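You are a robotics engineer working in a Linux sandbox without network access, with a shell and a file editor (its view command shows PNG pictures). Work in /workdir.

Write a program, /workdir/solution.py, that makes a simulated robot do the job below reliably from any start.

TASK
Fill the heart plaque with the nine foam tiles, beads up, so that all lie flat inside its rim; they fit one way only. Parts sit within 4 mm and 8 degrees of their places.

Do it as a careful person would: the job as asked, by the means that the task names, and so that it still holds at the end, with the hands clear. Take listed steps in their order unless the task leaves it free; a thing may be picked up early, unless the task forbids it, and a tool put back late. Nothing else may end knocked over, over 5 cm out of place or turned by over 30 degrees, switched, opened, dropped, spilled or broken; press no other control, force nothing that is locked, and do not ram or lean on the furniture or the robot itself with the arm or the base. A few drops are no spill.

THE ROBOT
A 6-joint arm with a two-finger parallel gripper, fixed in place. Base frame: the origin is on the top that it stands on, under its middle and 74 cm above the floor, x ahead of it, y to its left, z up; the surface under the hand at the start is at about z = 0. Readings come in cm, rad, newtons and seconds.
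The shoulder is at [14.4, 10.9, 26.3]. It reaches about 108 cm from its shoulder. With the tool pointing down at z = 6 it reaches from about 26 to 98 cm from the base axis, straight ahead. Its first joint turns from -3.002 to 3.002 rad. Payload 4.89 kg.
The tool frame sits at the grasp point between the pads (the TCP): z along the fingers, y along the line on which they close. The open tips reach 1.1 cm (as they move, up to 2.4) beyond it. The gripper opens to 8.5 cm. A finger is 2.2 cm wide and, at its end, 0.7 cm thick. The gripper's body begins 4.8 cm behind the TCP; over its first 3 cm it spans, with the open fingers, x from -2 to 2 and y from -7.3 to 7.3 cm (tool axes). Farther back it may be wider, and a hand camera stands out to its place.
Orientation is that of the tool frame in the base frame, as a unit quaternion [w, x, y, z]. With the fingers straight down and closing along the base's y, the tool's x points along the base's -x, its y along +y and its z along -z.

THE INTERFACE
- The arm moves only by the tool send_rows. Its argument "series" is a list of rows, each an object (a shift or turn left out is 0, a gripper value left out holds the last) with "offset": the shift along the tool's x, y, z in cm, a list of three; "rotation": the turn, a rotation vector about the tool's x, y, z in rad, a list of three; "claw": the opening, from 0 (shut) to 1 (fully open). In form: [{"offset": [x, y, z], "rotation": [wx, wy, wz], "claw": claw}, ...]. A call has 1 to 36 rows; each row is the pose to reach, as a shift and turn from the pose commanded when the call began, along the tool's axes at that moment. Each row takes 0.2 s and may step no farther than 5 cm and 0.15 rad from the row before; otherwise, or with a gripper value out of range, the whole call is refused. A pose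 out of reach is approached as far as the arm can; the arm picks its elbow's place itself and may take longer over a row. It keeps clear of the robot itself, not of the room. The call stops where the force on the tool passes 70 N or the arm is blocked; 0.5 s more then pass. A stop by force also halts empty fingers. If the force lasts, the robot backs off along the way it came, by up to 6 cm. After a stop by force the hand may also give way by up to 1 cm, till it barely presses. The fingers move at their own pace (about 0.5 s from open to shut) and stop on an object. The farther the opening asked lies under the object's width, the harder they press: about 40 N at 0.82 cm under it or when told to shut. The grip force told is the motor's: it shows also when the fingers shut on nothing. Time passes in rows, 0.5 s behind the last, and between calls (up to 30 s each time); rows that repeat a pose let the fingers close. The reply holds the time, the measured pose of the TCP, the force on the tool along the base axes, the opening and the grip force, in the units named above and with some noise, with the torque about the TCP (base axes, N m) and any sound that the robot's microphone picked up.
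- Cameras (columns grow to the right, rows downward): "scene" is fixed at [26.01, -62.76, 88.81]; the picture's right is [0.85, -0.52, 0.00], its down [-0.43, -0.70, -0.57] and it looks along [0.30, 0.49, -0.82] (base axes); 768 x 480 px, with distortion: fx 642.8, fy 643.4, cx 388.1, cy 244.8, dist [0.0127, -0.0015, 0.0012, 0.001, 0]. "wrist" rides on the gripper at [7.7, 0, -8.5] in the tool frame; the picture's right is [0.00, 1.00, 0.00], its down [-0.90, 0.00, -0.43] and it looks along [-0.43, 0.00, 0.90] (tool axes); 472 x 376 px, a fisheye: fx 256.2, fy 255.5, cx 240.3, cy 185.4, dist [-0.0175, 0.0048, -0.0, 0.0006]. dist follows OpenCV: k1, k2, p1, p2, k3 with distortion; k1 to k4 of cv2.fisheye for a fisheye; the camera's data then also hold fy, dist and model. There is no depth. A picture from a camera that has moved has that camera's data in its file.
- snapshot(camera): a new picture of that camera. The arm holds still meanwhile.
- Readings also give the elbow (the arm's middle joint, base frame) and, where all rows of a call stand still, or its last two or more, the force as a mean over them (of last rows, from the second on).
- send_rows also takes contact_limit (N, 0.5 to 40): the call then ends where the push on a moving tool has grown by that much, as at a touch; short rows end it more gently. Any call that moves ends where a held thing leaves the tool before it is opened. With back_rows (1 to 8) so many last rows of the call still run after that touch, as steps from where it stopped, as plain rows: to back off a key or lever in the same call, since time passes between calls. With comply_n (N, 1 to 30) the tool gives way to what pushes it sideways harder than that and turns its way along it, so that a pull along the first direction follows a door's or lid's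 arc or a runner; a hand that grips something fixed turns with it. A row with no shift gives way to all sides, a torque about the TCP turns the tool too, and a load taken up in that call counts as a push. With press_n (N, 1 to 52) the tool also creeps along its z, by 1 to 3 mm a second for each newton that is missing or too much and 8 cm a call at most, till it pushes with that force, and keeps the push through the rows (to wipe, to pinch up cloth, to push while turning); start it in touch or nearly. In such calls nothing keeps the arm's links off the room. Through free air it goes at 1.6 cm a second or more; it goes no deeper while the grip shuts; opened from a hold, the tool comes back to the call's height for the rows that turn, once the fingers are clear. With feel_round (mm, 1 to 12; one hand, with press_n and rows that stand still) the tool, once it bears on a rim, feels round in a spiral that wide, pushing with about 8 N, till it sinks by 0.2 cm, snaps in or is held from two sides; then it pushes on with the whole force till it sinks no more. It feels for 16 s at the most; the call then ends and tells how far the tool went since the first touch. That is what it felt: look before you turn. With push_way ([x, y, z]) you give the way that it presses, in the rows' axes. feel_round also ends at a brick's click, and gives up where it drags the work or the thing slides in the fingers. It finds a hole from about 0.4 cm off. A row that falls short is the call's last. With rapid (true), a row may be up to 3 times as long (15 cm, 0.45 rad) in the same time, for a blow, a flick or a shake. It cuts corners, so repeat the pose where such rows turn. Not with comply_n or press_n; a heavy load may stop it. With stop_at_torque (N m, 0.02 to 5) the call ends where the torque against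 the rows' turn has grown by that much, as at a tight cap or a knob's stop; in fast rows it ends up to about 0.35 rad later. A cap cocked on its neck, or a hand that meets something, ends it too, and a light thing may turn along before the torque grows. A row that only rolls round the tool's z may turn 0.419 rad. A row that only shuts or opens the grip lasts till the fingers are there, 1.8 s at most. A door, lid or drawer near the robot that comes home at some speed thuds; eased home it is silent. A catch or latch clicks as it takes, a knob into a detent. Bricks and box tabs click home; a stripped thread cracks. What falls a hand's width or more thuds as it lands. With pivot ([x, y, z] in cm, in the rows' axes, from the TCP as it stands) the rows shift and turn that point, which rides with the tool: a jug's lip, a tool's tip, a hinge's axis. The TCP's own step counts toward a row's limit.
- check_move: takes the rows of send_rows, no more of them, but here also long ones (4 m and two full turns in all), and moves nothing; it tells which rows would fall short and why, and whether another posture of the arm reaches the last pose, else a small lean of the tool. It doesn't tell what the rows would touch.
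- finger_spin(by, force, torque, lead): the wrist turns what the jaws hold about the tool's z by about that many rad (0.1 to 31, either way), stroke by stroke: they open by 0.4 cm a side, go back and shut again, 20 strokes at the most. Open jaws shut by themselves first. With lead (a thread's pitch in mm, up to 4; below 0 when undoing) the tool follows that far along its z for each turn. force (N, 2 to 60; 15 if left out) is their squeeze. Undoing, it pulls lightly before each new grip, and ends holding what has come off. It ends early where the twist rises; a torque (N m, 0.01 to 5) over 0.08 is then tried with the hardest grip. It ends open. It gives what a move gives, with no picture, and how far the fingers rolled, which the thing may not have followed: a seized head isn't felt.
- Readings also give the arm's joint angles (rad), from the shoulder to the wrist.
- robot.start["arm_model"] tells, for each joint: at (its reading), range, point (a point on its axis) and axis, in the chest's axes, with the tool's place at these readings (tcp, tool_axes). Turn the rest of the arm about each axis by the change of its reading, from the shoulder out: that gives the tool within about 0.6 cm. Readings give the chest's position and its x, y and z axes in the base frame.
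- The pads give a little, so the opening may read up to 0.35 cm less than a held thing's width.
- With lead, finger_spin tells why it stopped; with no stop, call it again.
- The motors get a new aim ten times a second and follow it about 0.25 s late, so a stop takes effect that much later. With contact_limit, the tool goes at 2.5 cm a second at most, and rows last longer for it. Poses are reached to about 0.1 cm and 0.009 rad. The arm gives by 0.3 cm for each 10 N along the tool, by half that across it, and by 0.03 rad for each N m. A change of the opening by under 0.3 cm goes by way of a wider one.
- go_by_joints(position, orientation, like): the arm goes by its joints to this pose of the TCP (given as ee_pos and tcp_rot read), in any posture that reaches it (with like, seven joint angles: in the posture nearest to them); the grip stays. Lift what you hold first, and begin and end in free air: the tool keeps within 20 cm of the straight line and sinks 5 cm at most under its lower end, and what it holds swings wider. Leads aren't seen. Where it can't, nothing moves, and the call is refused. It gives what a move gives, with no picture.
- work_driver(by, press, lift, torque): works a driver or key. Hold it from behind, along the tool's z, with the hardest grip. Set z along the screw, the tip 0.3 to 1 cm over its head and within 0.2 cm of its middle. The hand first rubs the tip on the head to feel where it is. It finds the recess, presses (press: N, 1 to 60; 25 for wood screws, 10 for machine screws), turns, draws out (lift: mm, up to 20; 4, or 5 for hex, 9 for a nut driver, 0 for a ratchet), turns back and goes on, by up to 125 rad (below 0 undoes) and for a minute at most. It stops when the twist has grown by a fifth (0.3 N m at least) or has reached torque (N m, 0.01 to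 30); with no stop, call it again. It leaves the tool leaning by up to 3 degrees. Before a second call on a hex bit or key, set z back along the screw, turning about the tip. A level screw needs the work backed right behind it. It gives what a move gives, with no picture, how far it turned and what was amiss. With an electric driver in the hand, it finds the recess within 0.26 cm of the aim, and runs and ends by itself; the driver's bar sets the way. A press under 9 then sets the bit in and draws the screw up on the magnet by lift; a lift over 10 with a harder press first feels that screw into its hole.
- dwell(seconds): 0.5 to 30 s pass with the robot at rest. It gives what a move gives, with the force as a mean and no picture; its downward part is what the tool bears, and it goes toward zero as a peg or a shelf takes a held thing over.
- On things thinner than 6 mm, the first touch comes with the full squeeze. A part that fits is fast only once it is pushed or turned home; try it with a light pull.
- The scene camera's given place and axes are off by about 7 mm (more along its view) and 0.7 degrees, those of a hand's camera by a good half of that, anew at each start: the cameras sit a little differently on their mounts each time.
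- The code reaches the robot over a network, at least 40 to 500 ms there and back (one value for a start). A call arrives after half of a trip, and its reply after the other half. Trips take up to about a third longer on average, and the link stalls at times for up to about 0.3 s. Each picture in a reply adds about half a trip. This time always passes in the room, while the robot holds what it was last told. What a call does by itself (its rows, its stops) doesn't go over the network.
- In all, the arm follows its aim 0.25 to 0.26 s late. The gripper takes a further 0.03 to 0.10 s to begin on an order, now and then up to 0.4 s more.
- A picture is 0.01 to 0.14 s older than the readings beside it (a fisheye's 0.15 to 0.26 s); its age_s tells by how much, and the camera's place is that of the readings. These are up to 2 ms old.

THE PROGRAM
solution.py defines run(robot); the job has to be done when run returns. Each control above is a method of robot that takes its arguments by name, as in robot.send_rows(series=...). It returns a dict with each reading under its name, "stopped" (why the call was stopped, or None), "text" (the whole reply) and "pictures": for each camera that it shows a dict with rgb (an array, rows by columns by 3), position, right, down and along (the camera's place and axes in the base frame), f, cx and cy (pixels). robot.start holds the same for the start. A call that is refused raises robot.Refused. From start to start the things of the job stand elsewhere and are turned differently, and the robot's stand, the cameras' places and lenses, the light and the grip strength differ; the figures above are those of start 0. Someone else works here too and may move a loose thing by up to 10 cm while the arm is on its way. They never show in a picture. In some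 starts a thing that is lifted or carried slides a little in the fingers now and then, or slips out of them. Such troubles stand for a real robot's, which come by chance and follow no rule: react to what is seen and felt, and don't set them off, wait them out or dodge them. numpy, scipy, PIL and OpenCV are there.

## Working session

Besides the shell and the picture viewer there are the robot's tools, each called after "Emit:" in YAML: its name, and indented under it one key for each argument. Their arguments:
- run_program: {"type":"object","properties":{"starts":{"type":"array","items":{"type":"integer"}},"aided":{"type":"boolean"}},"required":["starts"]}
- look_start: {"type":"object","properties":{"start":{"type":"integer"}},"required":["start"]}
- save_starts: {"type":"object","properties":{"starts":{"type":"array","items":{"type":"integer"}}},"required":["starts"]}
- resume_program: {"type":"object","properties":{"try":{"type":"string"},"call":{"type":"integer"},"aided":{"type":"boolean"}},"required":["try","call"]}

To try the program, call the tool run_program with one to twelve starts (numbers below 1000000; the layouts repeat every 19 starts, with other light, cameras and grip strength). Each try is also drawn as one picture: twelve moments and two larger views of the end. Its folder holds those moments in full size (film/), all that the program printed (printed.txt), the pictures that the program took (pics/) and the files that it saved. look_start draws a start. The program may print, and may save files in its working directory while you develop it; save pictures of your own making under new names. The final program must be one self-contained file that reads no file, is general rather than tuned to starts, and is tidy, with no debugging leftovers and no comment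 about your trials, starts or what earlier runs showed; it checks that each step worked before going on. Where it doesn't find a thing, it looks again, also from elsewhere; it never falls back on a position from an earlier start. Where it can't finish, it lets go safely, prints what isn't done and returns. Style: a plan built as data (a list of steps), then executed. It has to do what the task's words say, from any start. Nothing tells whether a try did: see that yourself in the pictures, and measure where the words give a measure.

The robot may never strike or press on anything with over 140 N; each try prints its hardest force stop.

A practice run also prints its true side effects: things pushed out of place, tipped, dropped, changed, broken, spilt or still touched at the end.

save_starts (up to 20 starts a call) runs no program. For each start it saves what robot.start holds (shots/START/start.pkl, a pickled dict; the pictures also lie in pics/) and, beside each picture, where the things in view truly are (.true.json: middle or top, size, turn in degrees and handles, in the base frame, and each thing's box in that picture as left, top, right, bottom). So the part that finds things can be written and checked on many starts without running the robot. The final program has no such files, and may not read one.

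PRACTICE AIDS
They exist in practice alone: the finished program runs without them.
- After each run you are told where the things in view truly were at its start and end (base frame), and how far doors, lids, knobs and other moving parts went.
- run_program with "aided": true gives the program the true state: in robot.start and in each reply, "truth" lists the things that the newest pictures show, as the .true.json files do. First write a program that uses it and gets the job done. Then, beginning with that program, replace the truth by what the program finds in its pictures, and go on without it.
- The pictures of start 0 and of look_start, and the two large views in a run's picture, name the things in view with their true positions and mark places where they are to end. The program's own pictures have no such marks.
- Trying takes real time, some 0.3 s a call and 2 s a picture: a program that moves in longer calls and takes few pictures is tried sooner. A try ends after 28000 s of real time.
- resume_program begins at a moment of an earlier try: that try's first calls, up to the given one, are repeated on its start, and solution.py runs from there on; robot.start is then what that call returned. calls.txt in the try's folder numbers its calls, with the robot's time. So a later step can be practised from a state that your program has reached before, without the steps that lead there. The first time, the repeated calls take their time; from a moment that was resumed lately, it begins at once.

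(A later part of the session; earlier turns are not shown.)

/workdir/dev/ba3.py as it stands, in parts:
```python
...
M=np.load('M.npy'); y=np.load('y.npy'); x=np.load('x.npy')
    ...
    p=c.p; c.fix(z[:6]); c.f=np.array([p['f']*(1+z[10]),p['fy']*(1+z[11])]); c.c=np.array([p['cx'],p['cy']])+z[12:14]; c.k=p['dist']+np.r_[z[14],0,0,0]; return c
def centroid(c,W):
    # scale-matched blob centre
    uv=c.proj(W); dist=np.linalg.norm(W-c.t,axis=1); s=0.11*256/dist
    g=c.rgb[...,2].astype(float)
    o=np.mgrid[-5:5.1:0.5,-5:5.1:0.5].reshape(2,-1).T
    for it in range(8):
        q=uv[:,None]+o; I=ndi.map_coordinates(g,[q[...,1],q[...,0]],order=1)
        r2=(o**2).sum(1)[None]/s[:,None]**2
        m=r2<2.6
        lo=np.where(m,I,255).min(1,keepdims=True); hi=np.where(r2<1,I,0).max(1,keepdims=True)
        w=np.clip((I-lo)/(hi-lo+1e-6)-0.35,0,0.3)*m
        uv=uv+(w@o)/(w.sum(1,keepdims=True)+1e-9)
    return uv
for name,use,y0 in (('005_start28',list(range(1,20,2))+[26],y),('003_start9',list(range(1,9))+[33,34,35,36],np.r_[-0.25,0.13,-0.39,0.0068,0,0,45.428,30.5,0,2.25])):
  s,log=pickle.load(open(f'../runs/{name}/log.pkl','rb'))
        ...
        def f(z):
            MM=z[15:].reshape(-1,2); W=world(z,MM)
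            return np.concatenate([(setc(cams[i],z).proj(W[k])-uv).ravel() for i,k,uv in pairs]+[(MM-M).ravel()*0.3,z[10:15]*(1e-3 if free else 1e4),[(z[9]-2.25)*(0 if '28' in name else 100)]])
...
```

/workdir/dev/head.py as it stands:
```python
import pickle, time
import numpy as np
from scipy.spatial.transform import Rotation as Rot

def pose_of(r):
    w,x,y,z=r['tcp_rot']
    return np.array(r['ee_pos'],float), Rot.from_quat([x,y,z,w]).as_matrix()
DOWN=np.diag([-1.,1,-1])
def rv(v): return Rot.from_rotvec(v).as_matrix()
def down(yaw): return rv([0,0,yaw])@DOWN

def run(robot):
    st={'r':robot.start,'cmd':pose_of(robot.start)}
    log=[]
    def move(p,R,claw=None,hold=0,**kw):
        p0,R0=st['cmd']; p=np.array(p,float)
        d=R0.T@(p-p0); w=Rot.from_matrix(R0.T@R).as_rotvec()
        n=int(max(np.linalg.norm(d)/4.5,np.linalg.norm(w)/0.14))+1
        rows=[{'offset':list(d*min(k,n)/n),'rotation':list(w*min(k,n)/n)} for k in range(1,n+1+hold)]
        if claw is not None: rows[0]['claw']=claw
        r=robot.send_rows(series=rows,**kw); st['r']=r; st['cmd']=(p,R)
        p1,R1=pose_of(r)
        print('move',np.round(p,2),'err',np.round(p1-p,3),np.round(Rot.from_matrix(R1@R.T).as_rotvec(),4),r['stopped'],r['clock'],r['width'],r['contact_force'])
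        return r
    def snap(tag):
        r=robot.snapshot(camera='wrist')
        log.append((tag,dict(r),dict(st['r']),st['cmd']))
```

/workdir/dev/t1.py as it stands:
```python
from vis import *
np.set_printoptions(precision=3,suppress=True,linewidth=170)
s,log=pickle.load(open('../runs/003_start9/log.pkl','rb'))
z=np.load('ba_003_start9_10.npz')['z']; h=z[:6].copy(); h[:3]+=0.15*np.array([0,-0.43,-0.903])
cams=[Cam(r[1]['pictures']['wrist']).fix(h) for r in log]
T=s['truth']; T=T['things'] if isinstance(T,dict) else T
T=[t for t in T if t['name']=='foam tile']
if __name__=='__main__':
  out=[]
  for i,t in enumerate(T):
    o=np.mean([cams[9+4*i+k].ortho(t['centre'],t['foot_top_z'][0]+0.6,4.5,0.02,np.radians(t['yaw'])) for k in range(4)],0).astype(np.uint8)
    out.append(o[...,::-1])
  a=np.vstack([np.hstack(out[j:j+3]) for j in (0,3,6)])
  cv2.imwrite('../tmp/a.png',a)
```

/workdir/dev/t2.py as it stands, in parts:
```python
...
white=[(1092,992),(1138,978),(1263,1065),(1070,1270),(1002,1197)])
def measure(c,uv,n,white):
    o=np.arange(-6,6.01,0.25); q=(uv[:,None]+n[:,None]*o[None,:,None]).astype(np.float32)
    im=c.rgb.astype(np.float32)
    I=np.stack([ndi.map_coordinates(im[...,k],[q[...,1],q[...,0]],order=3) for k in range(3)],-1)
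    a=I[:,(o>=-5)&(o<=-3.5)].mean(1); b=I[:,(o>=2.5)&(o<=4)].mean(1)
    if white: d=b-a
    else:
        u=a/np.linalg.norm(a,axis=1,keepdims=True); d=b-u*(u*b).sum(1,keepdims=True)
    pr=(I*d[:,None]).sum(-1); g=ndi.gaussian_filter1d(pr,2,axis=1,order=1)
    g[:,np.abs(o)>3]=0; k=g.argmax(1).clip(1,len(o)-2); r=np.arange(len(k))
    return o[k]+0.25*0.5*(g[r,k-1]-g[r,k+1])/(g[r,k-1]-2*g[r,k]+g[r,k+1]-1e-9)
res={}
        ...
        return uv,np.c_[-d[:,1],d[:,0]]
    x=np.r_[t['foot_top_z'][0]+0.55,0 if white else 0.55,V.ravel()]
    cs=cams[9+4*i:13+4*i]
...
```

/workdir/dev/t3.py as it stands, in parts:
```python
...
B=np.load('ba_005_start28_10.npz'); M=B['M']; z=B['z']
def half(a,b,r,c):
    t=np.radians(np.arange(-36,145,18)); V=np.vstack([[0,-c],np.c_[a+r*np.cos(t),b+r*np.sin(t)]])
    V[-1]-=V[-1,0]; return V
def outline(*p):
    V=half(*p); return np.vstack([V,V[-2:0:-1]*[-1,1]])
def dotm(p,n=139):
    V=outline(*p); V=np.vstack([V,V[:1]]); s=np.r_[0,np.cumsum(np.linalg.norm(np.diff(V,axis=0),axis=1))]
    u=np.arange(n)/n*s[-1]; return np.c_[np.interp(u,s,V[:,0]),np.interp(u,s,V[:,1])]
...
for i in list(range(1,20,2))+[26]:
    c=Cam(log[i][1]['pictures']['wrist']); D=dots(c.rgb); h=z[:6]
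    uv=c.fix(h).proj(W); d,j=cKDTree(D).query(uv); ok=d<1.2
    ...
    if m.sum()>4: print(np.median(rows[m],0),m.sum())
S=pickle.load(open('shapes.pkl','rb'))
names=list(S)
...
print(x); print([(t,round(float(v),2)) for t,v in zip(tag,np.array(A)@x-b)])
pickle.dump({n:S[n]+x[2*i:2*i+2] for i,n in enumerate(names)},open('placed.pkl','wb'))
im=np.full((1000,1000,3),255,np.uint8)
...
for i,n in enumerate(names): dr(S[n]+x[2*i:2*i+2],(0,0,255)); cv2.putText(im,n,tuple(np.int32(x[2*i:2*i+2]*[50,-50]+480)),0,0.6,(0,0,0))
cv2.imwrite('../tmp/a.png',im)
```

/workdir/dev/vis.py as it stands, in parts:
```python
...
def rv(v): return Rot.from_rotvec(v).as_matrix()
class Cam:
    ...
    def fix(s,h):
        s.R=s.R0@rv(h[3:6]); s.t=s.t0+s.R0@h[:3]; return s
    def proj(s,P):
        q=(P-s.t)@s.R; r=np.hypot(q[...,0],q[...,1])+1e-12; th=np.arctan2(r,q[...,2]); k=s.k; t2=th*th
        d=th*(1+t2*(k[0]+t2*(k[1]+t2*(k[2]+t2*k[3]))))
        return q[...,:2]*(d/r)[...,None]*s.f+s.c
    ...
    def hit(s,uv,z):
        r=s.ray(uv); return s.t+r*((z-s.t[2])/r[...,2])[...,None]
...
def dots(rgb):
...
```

View /workdir/tmp/a.png

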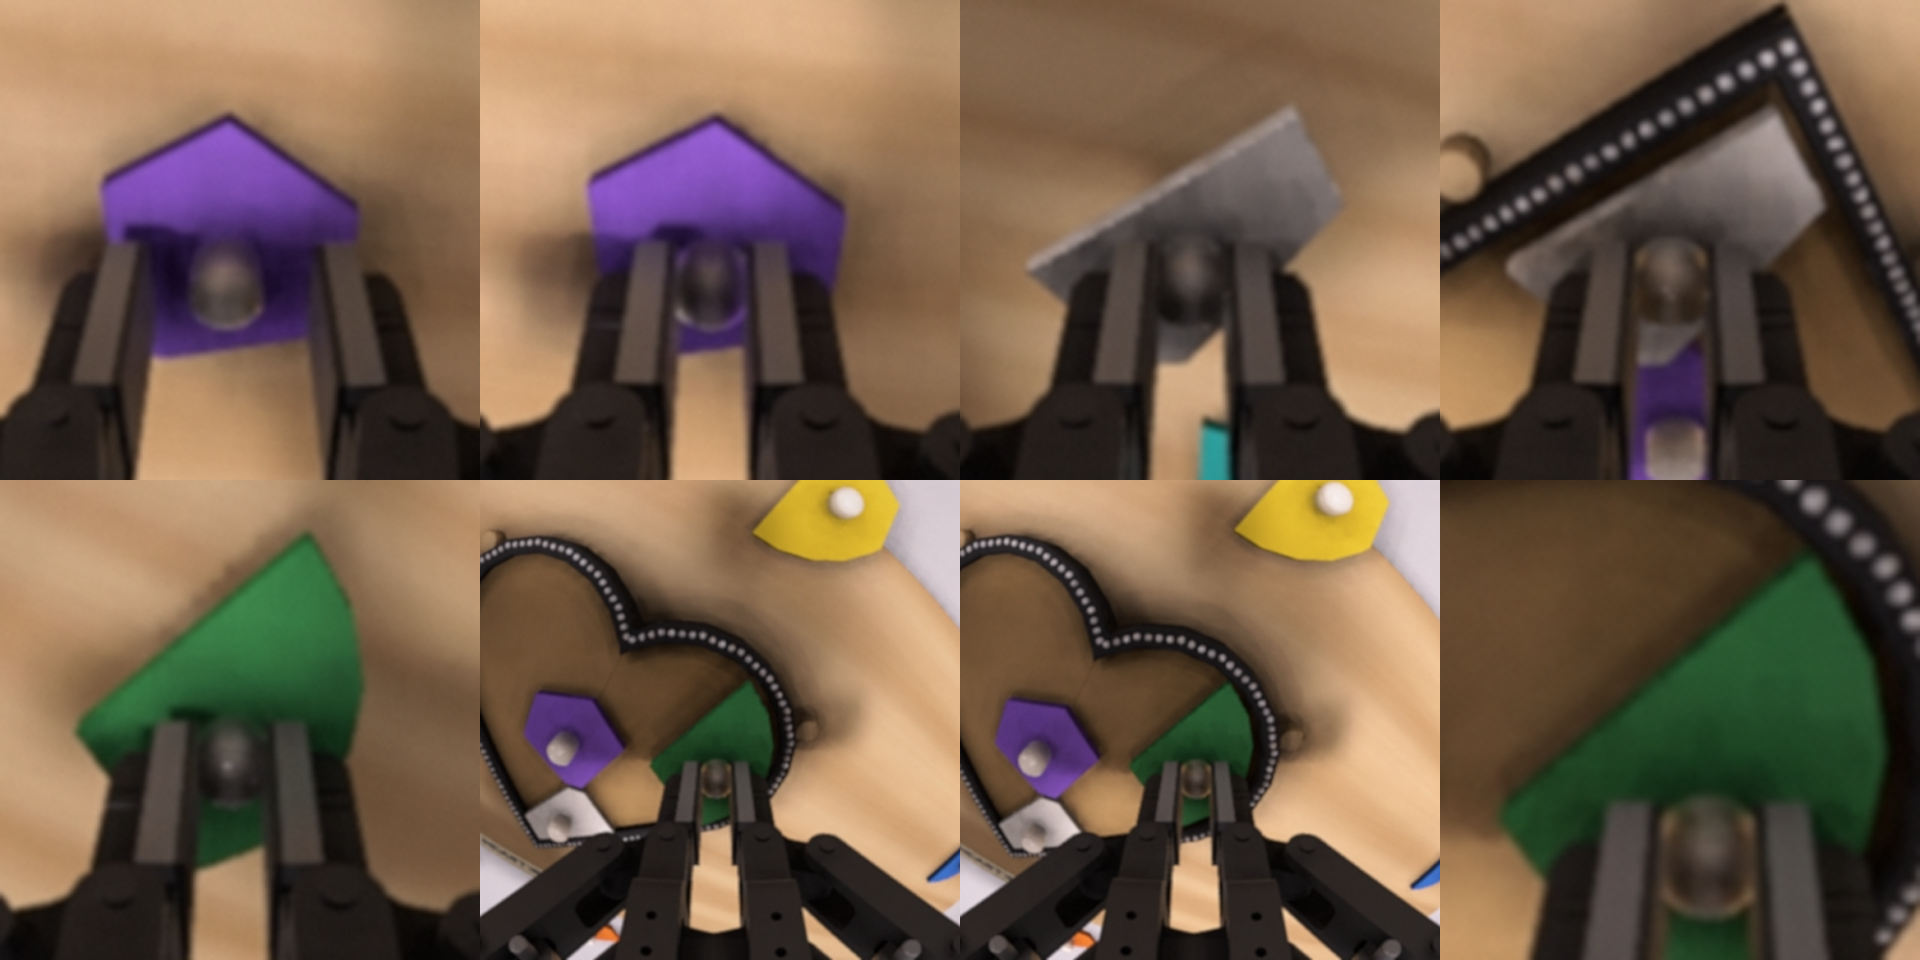

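```bash
cd /workdir/dev; cat > t4.py <<'EOF'
from vis import *
np.set_printoptions(precision=3,suppress=True,linewidth=170)
src=open('t3.py').read(); exec(src[src.index('def half'):src.index('r=least')])
src=open('ba3.py').read(); exec(src[src.index('def centroid'):src.index('for name')])
src=open('t2.py').read(); exec(src[src.index('def measure'):src.index('res={}')])
p=[3.997,3.17,5.097,8.638]; M=dotm(p); fine=cKDTree(dotm(p,3000))
s,log=pickle.load(open('../runs/006_start18/log.pkl','rb'))
cams=[Cam(r[1]['pictures']['wrist']) for r in log]
use=range(9); D=[dots(cams[i].rgb) for i in use]
def pts(y): return np.vstack([(cams[i].fix(y[:6]).hit(D[i],y[9])[:,:2]-y[6:8])@rv([0,0,y[8]])[:2,:2] for i in use])
def world(y): return np.c_[M@rv([0,0,y[8]])[:2,:2].T+y[6:8],np.full(len(M),y[9])]
y=np.r_[np.zeros(6),50.5,30.5,0,2.4]
for thr in (1.5,0.8,0.3):
    m=fine.query(pts(y))[0]<thr
    y=least_squares(lambda y:fine.query(pts(y)[m])[0],y,loss='soft_l1',f_scale=0.03,x_scale=[1,1,1,.05,.05,.05,1,1,.1,1]).x
for it in range(2):
    pairs=[]
    for i in use:
        c=cams[i].fix(y[:6]); W=world(y); uv=c.proj(W); d,j=cKDTree(D[i]).query(uv); q=centroid(c,W); ok=(d<1.2)&(np.linalg.norm(q-uv,axis=1)<1.2)
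        pairs.append((c,ok,q[ok]))
    r=least_squares(lambda y:np.concatenate([(c.fix(y[:6]).proj(world(y)[k])-uv).ravel() for c,k,uv in pairs]),y,loss='soft_l1',f_scale=0.3); y=r.x
print(y,np.std(r.fun),len(r.fun)//2)
for c in cams: c.fix(y[:6])
np.save('y18.npy',y)
print(np.mean([np.array(l[2]['ee_pos'])-c.t0-c.R0@[0,3.29,10.98] for l,c in zip(log,cams)],0),np.std([np.array(l[2]['ee_pos'])-c.t0-c.R0@[0,3.29,10.98] for l,c in zip(log,cams)],0))
T=s['truth']; T=T['things'] if isinstance(T,dict) else T
T=[t for t in T if t['name']=='foam tile']
S=pickle.load(open('shapes.pkl','rb')); res={}
for i,(name,V) in enumerate(S.items()):
    t=T[i]; V=V*0.98
    R=rv([0,0,np.radians(t['yaw'])]); white=name=='white'
    L=np.linalg.norm(np.roll(V,-1,0)-V,axis=1)
    e=np.concatenate([[k]*int(l/0.1) for k,l in enumerate(L)]); f=np.concatenate([np.linspace(0.15/l,1-0.15/l,int(l/0.1)) for l in L])
    def samples(x,c):
        V=x[2:].reshape(-1,2); E=np.roll(V,-1,0)-V
        P=np.c_[V[e]+E[e]*f[:,None],np.zeros(len(e))]@R.T+[t['centre'][0],t['centre'][1],x[0]]
        Ew=np.c_[E[e],np.zeros(len(e))]@R.T; N=np.c_[Ew[:,1],-Ew[:,0],Ew[:,2]]
        face=((c.t-P)*N).sum(1)>0
        P[face,2]-=x[1]
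        uv=c.proj(P); d=c.proj(P+Ew*0.01)-uv; d/=np.linalg.norm(d,axis=1,keepdims=True)
        return uv,np.c_[-d[:,1],d[:,0]]
    x=np.r_[t['foot_top_z'][0]+0.5,0 if white else 0.5,V.ravel()]
    cs=cams[9+4*i:13+4*i]
    for it in range(5):
        ms=[]
        for c in cs:
            uv,n=samples(x,c); ms.append((uv+n*measure(c,uv,n,white)[:,None],n))
        fun=lambda x:np.concatenate([((samples(x,c)[0]-q)*n).sum(1) for c,(q,n) in zip(cs,ms)]+[(x[2:]-V.ravel())*0.5])
        r=least_squares(fun,x,loss='soft_l1',f_scale=0.3); x=r.x
    res[name]=x[2:].reshape(-1,2)
    print(name,np.array([x[0]-t['foot_top_z'][0],x[1],np.median(np.abs(r.fun))]),np.ptp(res[name],axis=0),t['size'],(res[name].max(0)+res[name].min(0))/2)
    E=np.roll(res[name],-1,0)-res[name]; print('   ',np.linalg.norm(E,axis=1),np.degrees(np.arctan2(E[:,1],E[:,0])).round(1))
pickle.dump(res,open('shapes2.pkl','wb'))
ims=[c.rgb[...,::-1] for c in cams]
def crop(i,x,y,h=80): return cv2.resize(ims[i][y-h:y+h,x-h:x+h],(640,640),interpolation=cv2.INTER_CUBIC)
u=cams[66].proj(np.array([50.2,31.1,2.2])).astype(int)
cv2.imwrite('../tmp/a.png',np.hstack([crop(66,240,188,188),crop(66,u[0],max(u[1],50),50),crop(9,240,188,188)]))
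EOF
python3 t4.py
```

```text
[ 0.129 -0.295 -0.287  0.002  0.004 -0.006 50.372 30.426 -0.001  2.401] 0.24547556517442495 945
[0.137 0.068 0.059] [0.015 0.02  0.015]
red [-0.048  0.046  1.58 ] [4.717 6.439] [4.5, 5.9, 2.0] [0.13  0.342]
    [2.227 3.021 2.304 2.849 0.874 1.92  5.243] [ -33.1   23.    88.2  125.  -171.2  156.8  -95. ]
yellow [0.516 0.388 0.265] [5.134 6.13 ] [5.1, 6.1, 2.0] [0.145 0.035]
    [2.72  1.496 5.626 1.189 1.47  1.444 1.791 2.513] [ -30.9   19.4   75.8  171.3 -170.4 -152.1 -133.5  -89.9]
blue [0.577 0.447 0.148] [4.391 5.905] [4.4, 5.9, 2.0] [ 0.155 -0.005]
    [1.417 1.426 1.399 1.459 1.333 3.894 4.643 1.324] [-152.1 -134.4 -116.7  -98.1  -80.2   19.3   84.  -170.6]
green [0.524 0.416 0.108] [4.67  7.468] [4.7, 7.4, 2.0] [0.133 0.046]
    [4.066 1.803 1.528 1.408 1.489 1.405 1.537 5.646] [ -29.5   60.5   80.9   98.7  117.1  135.2  153.5 -104.4]
orange [0.552 0.461 0.21 ] [5.589 5.587] [5.6, 5.6, 2.0] [-0.103  0.127]
    [4.198 2.758 2.573 2.273 3.89  1.354] [ -47.5   39.1   90.8  145.8 -160.7  -63.1]
purple [0.584 0.415 0.106] [4.946 5.133] [4.9, 5.1, 2.0] [0.01  0.183]
    [3.298 0.925 3.63  2.704 2.889 2.572] [ -24.    16.4   74.3  149.4 -155.   -88.6]
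pink [0.571 0.415 0.162] [5.856 5.693] [5.8, 5.7, 2.0] [-0.107 -0.152]
    [3.01  5.024 3.994 1.524 3.603] [ -34.7   47.7  150.3 -160.7 -105.2]
teal [0.491 0.447 0.23 ] [5.147 5.405] [5.1, 5.4, 2.0] [ 0.127 -0.041]
    [4.984 4.442 3.269 2.771] [ -47.5   66.4  155.9 -141.3]
white [0.617 0.063 0.112] [5.122 5.824] [5.1, 5.8, 2.0] [0.183 0.1  ]
    [1.974 5.597 2.965 0.94  4.49 ] [ -46.7   47.7  145.4 -163.7 -113.4]
```

View /workdir/tmp/a.png

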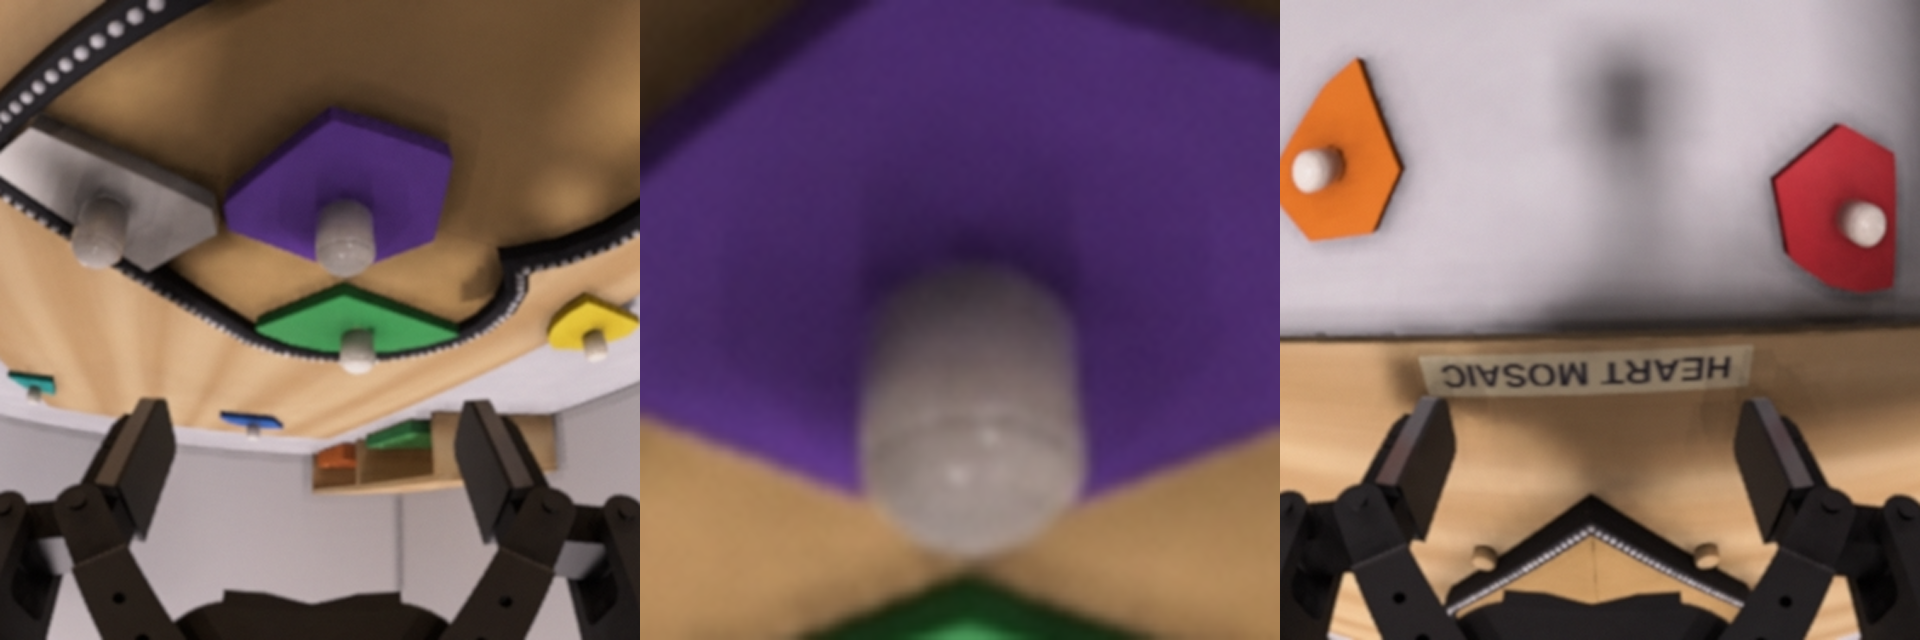

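```bash
cd /workdir/dev; cat > t5.py <<'EOF'
from vis import *
np.set_printoptions(precision=3,suppress=True,linewidth=170)
src=open('t3.py').read(); exec(src[src.index('def half'):src.index('r=least')])
p=[3.997,3.17,5.097,8.638]; H=outline(*p)
S=pickle.load(open('shapes2.pkl','rb')); S['red']=pickle.load(open('shapes.pkl','rb'))['red']*0.982
PL=pickle.load(open('placed.pkl','rb')); names=list(S)
def edges(V):
    E=np.roll(V,-1,0)-V; L=np.linalg.norm(E,axis=1); return V+E/2,np.c_[E[:,1],-E[:,0]]/L[:,None],L
hm,hn,hl=edges(H)
nb={}
for a in names:
    m,n,l=edges(PL[a]); nb[a]=[]
    for k in range(len(m)):
        got=[b for b in names if b!=a and np.any(np.linalg.norm(edges(PL[b])[0]-m[k],axis=1)<0.4)]
        nb[a].append(got[0] if got else int(np.argmax(hn@n[k]-0.05*np.abs(((hm-m[k])*hn).sum(1)-0.46))))
print(nb)
def lines(a,x):
    seeds=x[27:45].reshape(9,2); s=seeds[names.index(a)]; out=[]
    for b in nb[a]:
        if isinstance(b,str):
            t=seeds[names.index(b)]; n=(t-s)/np.linalg.norm(t-s); out.append((n,n@(s+t)/2-x[45]/2))
        else: out.append((hn[b],hn[b]@hm[b]-x[46]))
    return out
def poly(a,x):
    L=lines(a,x); return np.array([np.linalg.solve([L[k-1][0],L[k][0]],[L[k-1][1],L[k][1]]) for k in range(len(L))])
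def fun(x):
    r=[]
    for i,a in enumerate(names):
        V=S[a]@rv([0,0,x[3*i+2]])[:2,:2].T+x[3*i:3*i+2]; E=np.roll(V,-1,0)-V
        for k,(n,d) in enumerate(lines(a,x)):
            w=np.sqrt(np.linalg.norm(E[k])/3)
            r+=[w*(n@(V[k]+f*E[k])-d) for f in (0.21,0.79)]
    return np.array(r)
x=np.r_[np.concatenate([np.r_[PL[a].mean(0)-S[a].mean(0),0] for a in names]),np.concatenate([PL[a].mean(0) for a in names]),0.1,0.55]
r=least_squares(fun,x); x=r.x
print(np.std(r.fun),np.abs(r.fun).max(),x[27:])
out={}
for i,a in enumerate(names):
    V=poly(a,x); m=cv2.moments(V.astype(np.float32)); c=np.array([m['m10'],m['m01']])/m['m00']
    print(a,np.ptp(V,axis=0),'centroid',c,'box',(V.max(0)+V.min(0))/2,round(m['m00'],1)); out[a]=V
pickle.dump((out,x[:27].reshape(9,3)),open('model.pkl','wb'))
EOF
python3 t5.py
```

```text
{'red': ['orange', 'purple', 'yellow', 11, 12, 13, 'blue'], 'yellow': ['purple', 'pink', 'green', 7, 8, 9, 10, 'red'], 'blue': [15, 16, 17, 18, 19, 'orange', 'red', 14], 'green': ['pink', 1, 2, 3, 4, 5, 6, 'yellow'], 'orange': [21, 'teal', 'purple', 'red', 'blue', 20], 'purple': ['teal', 'white', 'pink', 'yellow', 'red', 'orange'], 'pink': ['white', 0, 'green', 'yellow', 'purple'], 'teal': [21, 'white', 'purple', 'orange'], 'white': [21, 0, 'pink', 'purple', 'teal']}
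0.00525942161577326 0.024781840008608447 [-2.212  4.477  2.184  4.491 -6.628  4.973  6.42   3.387 -5.01   0.279 -0.331  0.38   3.996 -0.832 -2.019 -3.422  1.216 -4.838  0.096  0.537]
red [4.501 5.903] centroid [-2.371  4.721] box [-2.308  4.778] 19.8
yellow [5.16  6.098] centroid [2.499 4.809] box [2.61  4.674] 22.0
blue [4.416 5.892] centroid [-6.286  4.709] box [-6.342  4.755] 17.1
green [4.678 7.512] centroid [6.347 3.648] box [6.211 3.8  ] 22.3
orange [5.612 5.577] centroid [-5.075  0.487] box [-5.499  0.202] 19.1
purple [4.934 5.136] centroid [-0.256  0.413] box [-0.186  0.386] 17.9
pink [5.864 5.675] centroid [ 3.973 -0.643] box [ 4.334 -0.813] 19.0
teal [5.147 5.391] centroid [-2.058 -3.23 ] box [-2.208 -3.62 ] 14.1
white [5.139 5.832] centroid [ 0.982 -4.718] box [ 1.23  -4.929] 14.8
```

```bash
cd /workdir/dev; cat > t6.py <<'EOF'
from vis import *
import json
np.set_printoptions(precision=2,suppress=True,linewidth=170)
def load(i): return pickle.load(open(f'../shots/{i}/start.pkl','rb'))['pictures']
def ray(p,u,v):
    d=p['right']*(u-p['cx'])/p['f']+p['down']*(v-p['cy'])/p['fy']+p['along']; return d/np.linalg.norm(d)
def tri(obs):
    A=0;b=0
    for i,u,v,(x,y,a) in obs:
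        p=load(i)['scene']; R=rv([0,0,-np.radians(a)]); d=R@ray(p,u,v); o=R@(p['position']-[x,y,0]); M=np.eye(3)-np.outer(d,d); A=A+M; b=b+M@o
    return np.linalg.solve(A,b)
print('right shelf front inner top',tri([(0,568,174,(53.7,-17.7,-45)),(6,493,153,(53.7,-10.6,-45)),(9,1310-768,700-480,(45.5,30.5,0)),(8,267,650-480,(35.5,30.5,0))]))
print('left shelf front inner top',tri([(6,233,197,(53.7,-10.6,-45)),(13,1038-768,175,(46.7,-3.5,-45)),(8,278,870-480,(35.5,30.5,0))]))
O=(0,0,0)
print('stand corner right',tri([(0,155,418,O),(2,113,793-480,O),(9,866-768,868-480,O),(14,264,866-480,O)]))
print('stand corner left',tri([(0,74,227,O),(2,141,646-480,O),(9,978-768,735-480,O)]))
names='red yellow blue green orange purple pink teal white'.split()
out={}
for cam in ('scene','wrist'):
    C={n:[] for n in names}; Wd=[]
    for i in range(20):
        p=load(i)[cam]; T=json.load(open(f'../shots/{i}/pics/000_{cam}.true.json'))['things']
        b=[t for t in T if 'board' in t['name']]
        def proj(P):
            if cam=='wrist': return Cam(p).proj(P)
            q=(P-p['position'])@np.c_[p['right'],p['down'],p['along']]; return q[:,:2]/q[:,2:]*p['f']+[p['cx'],p['cy']]
        def col(P):
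            uv=np.round(proj(P)).astype(int); h,w=p['rgb'].shape[:2]
            uv=uv[(uv[:,0]>=0)&(uv[:,0]<w)&(uv[:,1]>=0)&(uv[:,1]<(h if cam=='scene' else 225))]
            return np.median(p['rgb'][uv[:,1],uv[:,0]],0) if len(uv)>len(P)*0.3 else np.full(3,np.nan)
        a=np.linspace(0,6.28,40); ring=np.c_[np.cos(a),np.sin(a),0*a]
        wood=col(np.array(b[0]['centre'])+13*ring) if b else np.full(3,np.nan); Wd.append(wood)
        for n,t in zip(names,[t for t in T if t['name']=='foam tile']): C[n].append(col(np.array(t['centre'])-[0,0,0.4]+1.4*ring))
    print(cam,'wood'); print(np.array(Wd).T)
    for n in names:
        c=np.array(C[n]); u=c/np.linalg.norm(c,axis=1,keepdims=True); m=np.nanmedian(u,0); m/=np.linalg.norm(m)
        print(n,np.nanmedian(c,0),np.degrees(np.arccos(u@m)).round(0))
EOF
python3 t6.py 2>&1 | grep -v -i warn
```

```text
  c=np.array(C[n]); u=c/np.linalg.norm(c,axis=1,keepdims=True); m=np.nanmedian(u,0); m/=np.linalg.norm(m)
right shelf front inner top [24.98 22.28  6.44]
left shelf front inner top [-25.62  22.46   5.13]
stand corner right [ 14.15 -21.25   8.46]
stand corner left [15.17 10.84 10.7 ]
scene wood
[[162.  190.  187.  125.5   nan 155.5 145.5 142.5 190.  146.5 171.  141.  181.  160.5 174.  168.5 143.  164.  205.  190.5]
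 [144.5 166.  164.   98.5   nan 128.  123.  118.  155.  122.5 134.5 130.5 134.  138.5 137.5 140.  109.  149.  161.5 154.5]
 [116.5 135.5 132.5  74.5   nan  91.   94.   93.  112.   91.  102.  108.5  92.  104.   96.  103.   78.  123.  114.5 113. ]]
red [160.5   54.25  61.5 ] [ 3. 18. 10.  1.  3.  2.  1.  3.  4. 18. 17.  1.  6.  4. 23.  2. 24.  2.  6.  5.]
yellow [168.5  150.75  49.  ] [ 2.  1.  4.  3.  0.  2.  1.  1.  3.  8. 19.  3.  4.  2.  9.  2.  5.  5.  3.  3.]
blue [ 84.25  97.5  136.75] [15. 17.  2.  7.  2. 11.  5. 18.  1. 13. 22. 10.  6. 14. 16.  6. 14.  3. 11.  3.]
green [ 61.25 120.    77.  ] [ 2.  2. 10.  2.  2.  3. 10. 11.  4. 16. 18.  3. 18.  4. 18.  2. 18.  1.  4. 18.]
orange [180.25 109.75  48.75] [ 2.  3.  9.  6.  1.  6.  4. 24.  8. 23. 13.  1.  7.  3. 16.  5. 22.  6.  6.  4.]
purple [118.   82.5 157.5] [ 5.  3.  2.  2.  2.  3.  2.  1.  4. 13. 23.  7. 11.  4. 19.  2. 15.  4.  2. 12.]
pink [162.75 102.5  128.5 ] [3. 3. 2. 3. 1. 1. 2. 2. 3. 5. 9. 6. 7. 1. 8. 2. 3. 9. 3. 6.]
teal [ 71.  121.5 117. ] [13.  9.  2.  9.  4.  6.  3. 14.  3. 20. 12.  4.  6. 13. 13.  5.  1. 16. 11.  3.]
white [174.   160.25 148.25] [ 6.  6.  0.  1.  4.  3.  5.  4.  1.  6. 10.  1.  2.  4.  8.  5. 11.  3.  0.  2.]
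wrist wood
[[202.5 216.5 234.5 140.    nan   nan 178.5 158.5 254.  180.5 194.  213.  237.5 192.  171.  252.  132.  221.  210.  213. ]
 [179.  184.5 212.  120.    nan   nan 153.5 135.5 240.  158.5 161.  183.  186.  168.  147.  196.  104.  196.  166.  176. ]
 [149.  146.5 178.5  88.    nan   nan 123.  110.  183.  123.  121.  140.  135.5 132.  111.5 145.   74.5 167.5 123.5 131. ]]
red [208.  64.  75.] [nan  0.  6. nan nan nan nan  1.  2. nan nan nan  2. nan nan nan  4. nan  2. nan]
yellow [217.25 185.75  52.25] [ 1. nan  4. nan nan  2.  0. nan  1.  1.  2. nan nan nan  1. nan  6.  3.  2.  3.]
blue [ 63. 116. 196.] [nan  0. nan  3. nan nan nan nan  5. nan  1. nan  3. nan nan nan  1. 14. nan nan]
green [ 55.  136.5  77.5] [ 2. nan  3.  0. nan  2.  2.  2. nan  1.  1.  1. nan nan  1.  2.  2. nan  2. 17.]
orange [226.5  133.    65.75] [ 2.  2.  2.  8. nan nan  5.  1.  3.  3. nan nan nan nan nan 10. nan nan  5. nan]
purple [123.  84. 175.] [nan nan  3. nan nan  2. nan  3. nan  4. nan nan  6. nan nan nan  1.  3.  1. nan]
pink [183. 112. 156.] [ 2.  0.  4.  0. nan nan  2. nan nan  1. nan nan  4.  0.  1. nan  3.  4.  3.  2.]
teal [ 46.5 142.5 146.5] [ 3. nan 11.  2.  4. nan  3.  3.  8. nan  1. nan 15. 10.  1.  1. nan nan nan  1.]
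white [206.25 196.75 202.5 ] [ 2. nan nan  0. nan nan  2.  1.  1. nan  0.  1.  2.  0.  1.  2.  2. nan nan nan]
```

```bash
cd /workdir; python3 -c "
import cv2,numpy as np
s=[cv2.imread(f'shots/{i}/pics/000_wrist.png') for i in (8,15,2,12,3,16,10,1)]
cv2.imwrite('tmp/a.png',np.vstack([np.hstack(s[j:j+4]) for j in (0,4)]))
"
cat dev/head.py > solution.py; cat >> solution.py <<'EOF'
    T=robot.start['truth']
    if isinstance(T,dict): T=T['things']
    tiles=[t for t in T if t['name']=='foam tile']
    c=np.array([t for t in T if t['name']=='heart mosaic board'][0]['centre']); c[2]=0; C=c
    def azf(c): return np.arctan2(c[1],c[0]-6)-np.arcsin(13.3/np.hypot(c[1],c[0]-6))
    az=azf(c)
    print(robot.check_move(series=[{'offset':[0,0,1]}]))
    print(robot.check_move(series=[{'offset':[0,0,1]},{'offset':[-80,0,1]}]))
    print(robot.check_move(series=[{'rotation':[0,0,3]},{'rotation':[0,0,6]}]))
    for y,dx,dy,z,tx,ty in [(0,-3,0,30,0,0),(-2.0,-3,3,8,0,0),(-0.7,-2,-3,8,0,0.3),(0.7,-3,3,8,0,0),(2.0,-2,-3,8,0,0.3)]:
        R=down(az+y)
        move(c+R[:,0]*dx+R[:,1]*dy+[0,0,z],R@rv([tx,ty,0]),hold=3); snap('cal')
    for i,t in enumerate(tiles):
        c=np.r_[t['centre'][:2],0]
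        if np.hypot(c[1],c[0]-6)<33 or not (t['tilt'] or i==8): continue
        R=down(azf(c)+1.57)
        move(np.r_[st['cmd'][0][:2],14],st['cmd'][1])
        move(C+[0,0,14],down(az+1.57))
        move((c+C)/2+[0,0,28],R,hold=2); snap('survey')
        for dx,dy in ((-6,3),(-4,-3)):
            move(c+R[:,0]*dx+R[:,1]*dy+[0,0,9],R,hold=3); snap(tuple(t['size']))
    pickle.dump((robot.start,log),open('log.pkl','wb'))
EOF
```

```text
(no output)
```

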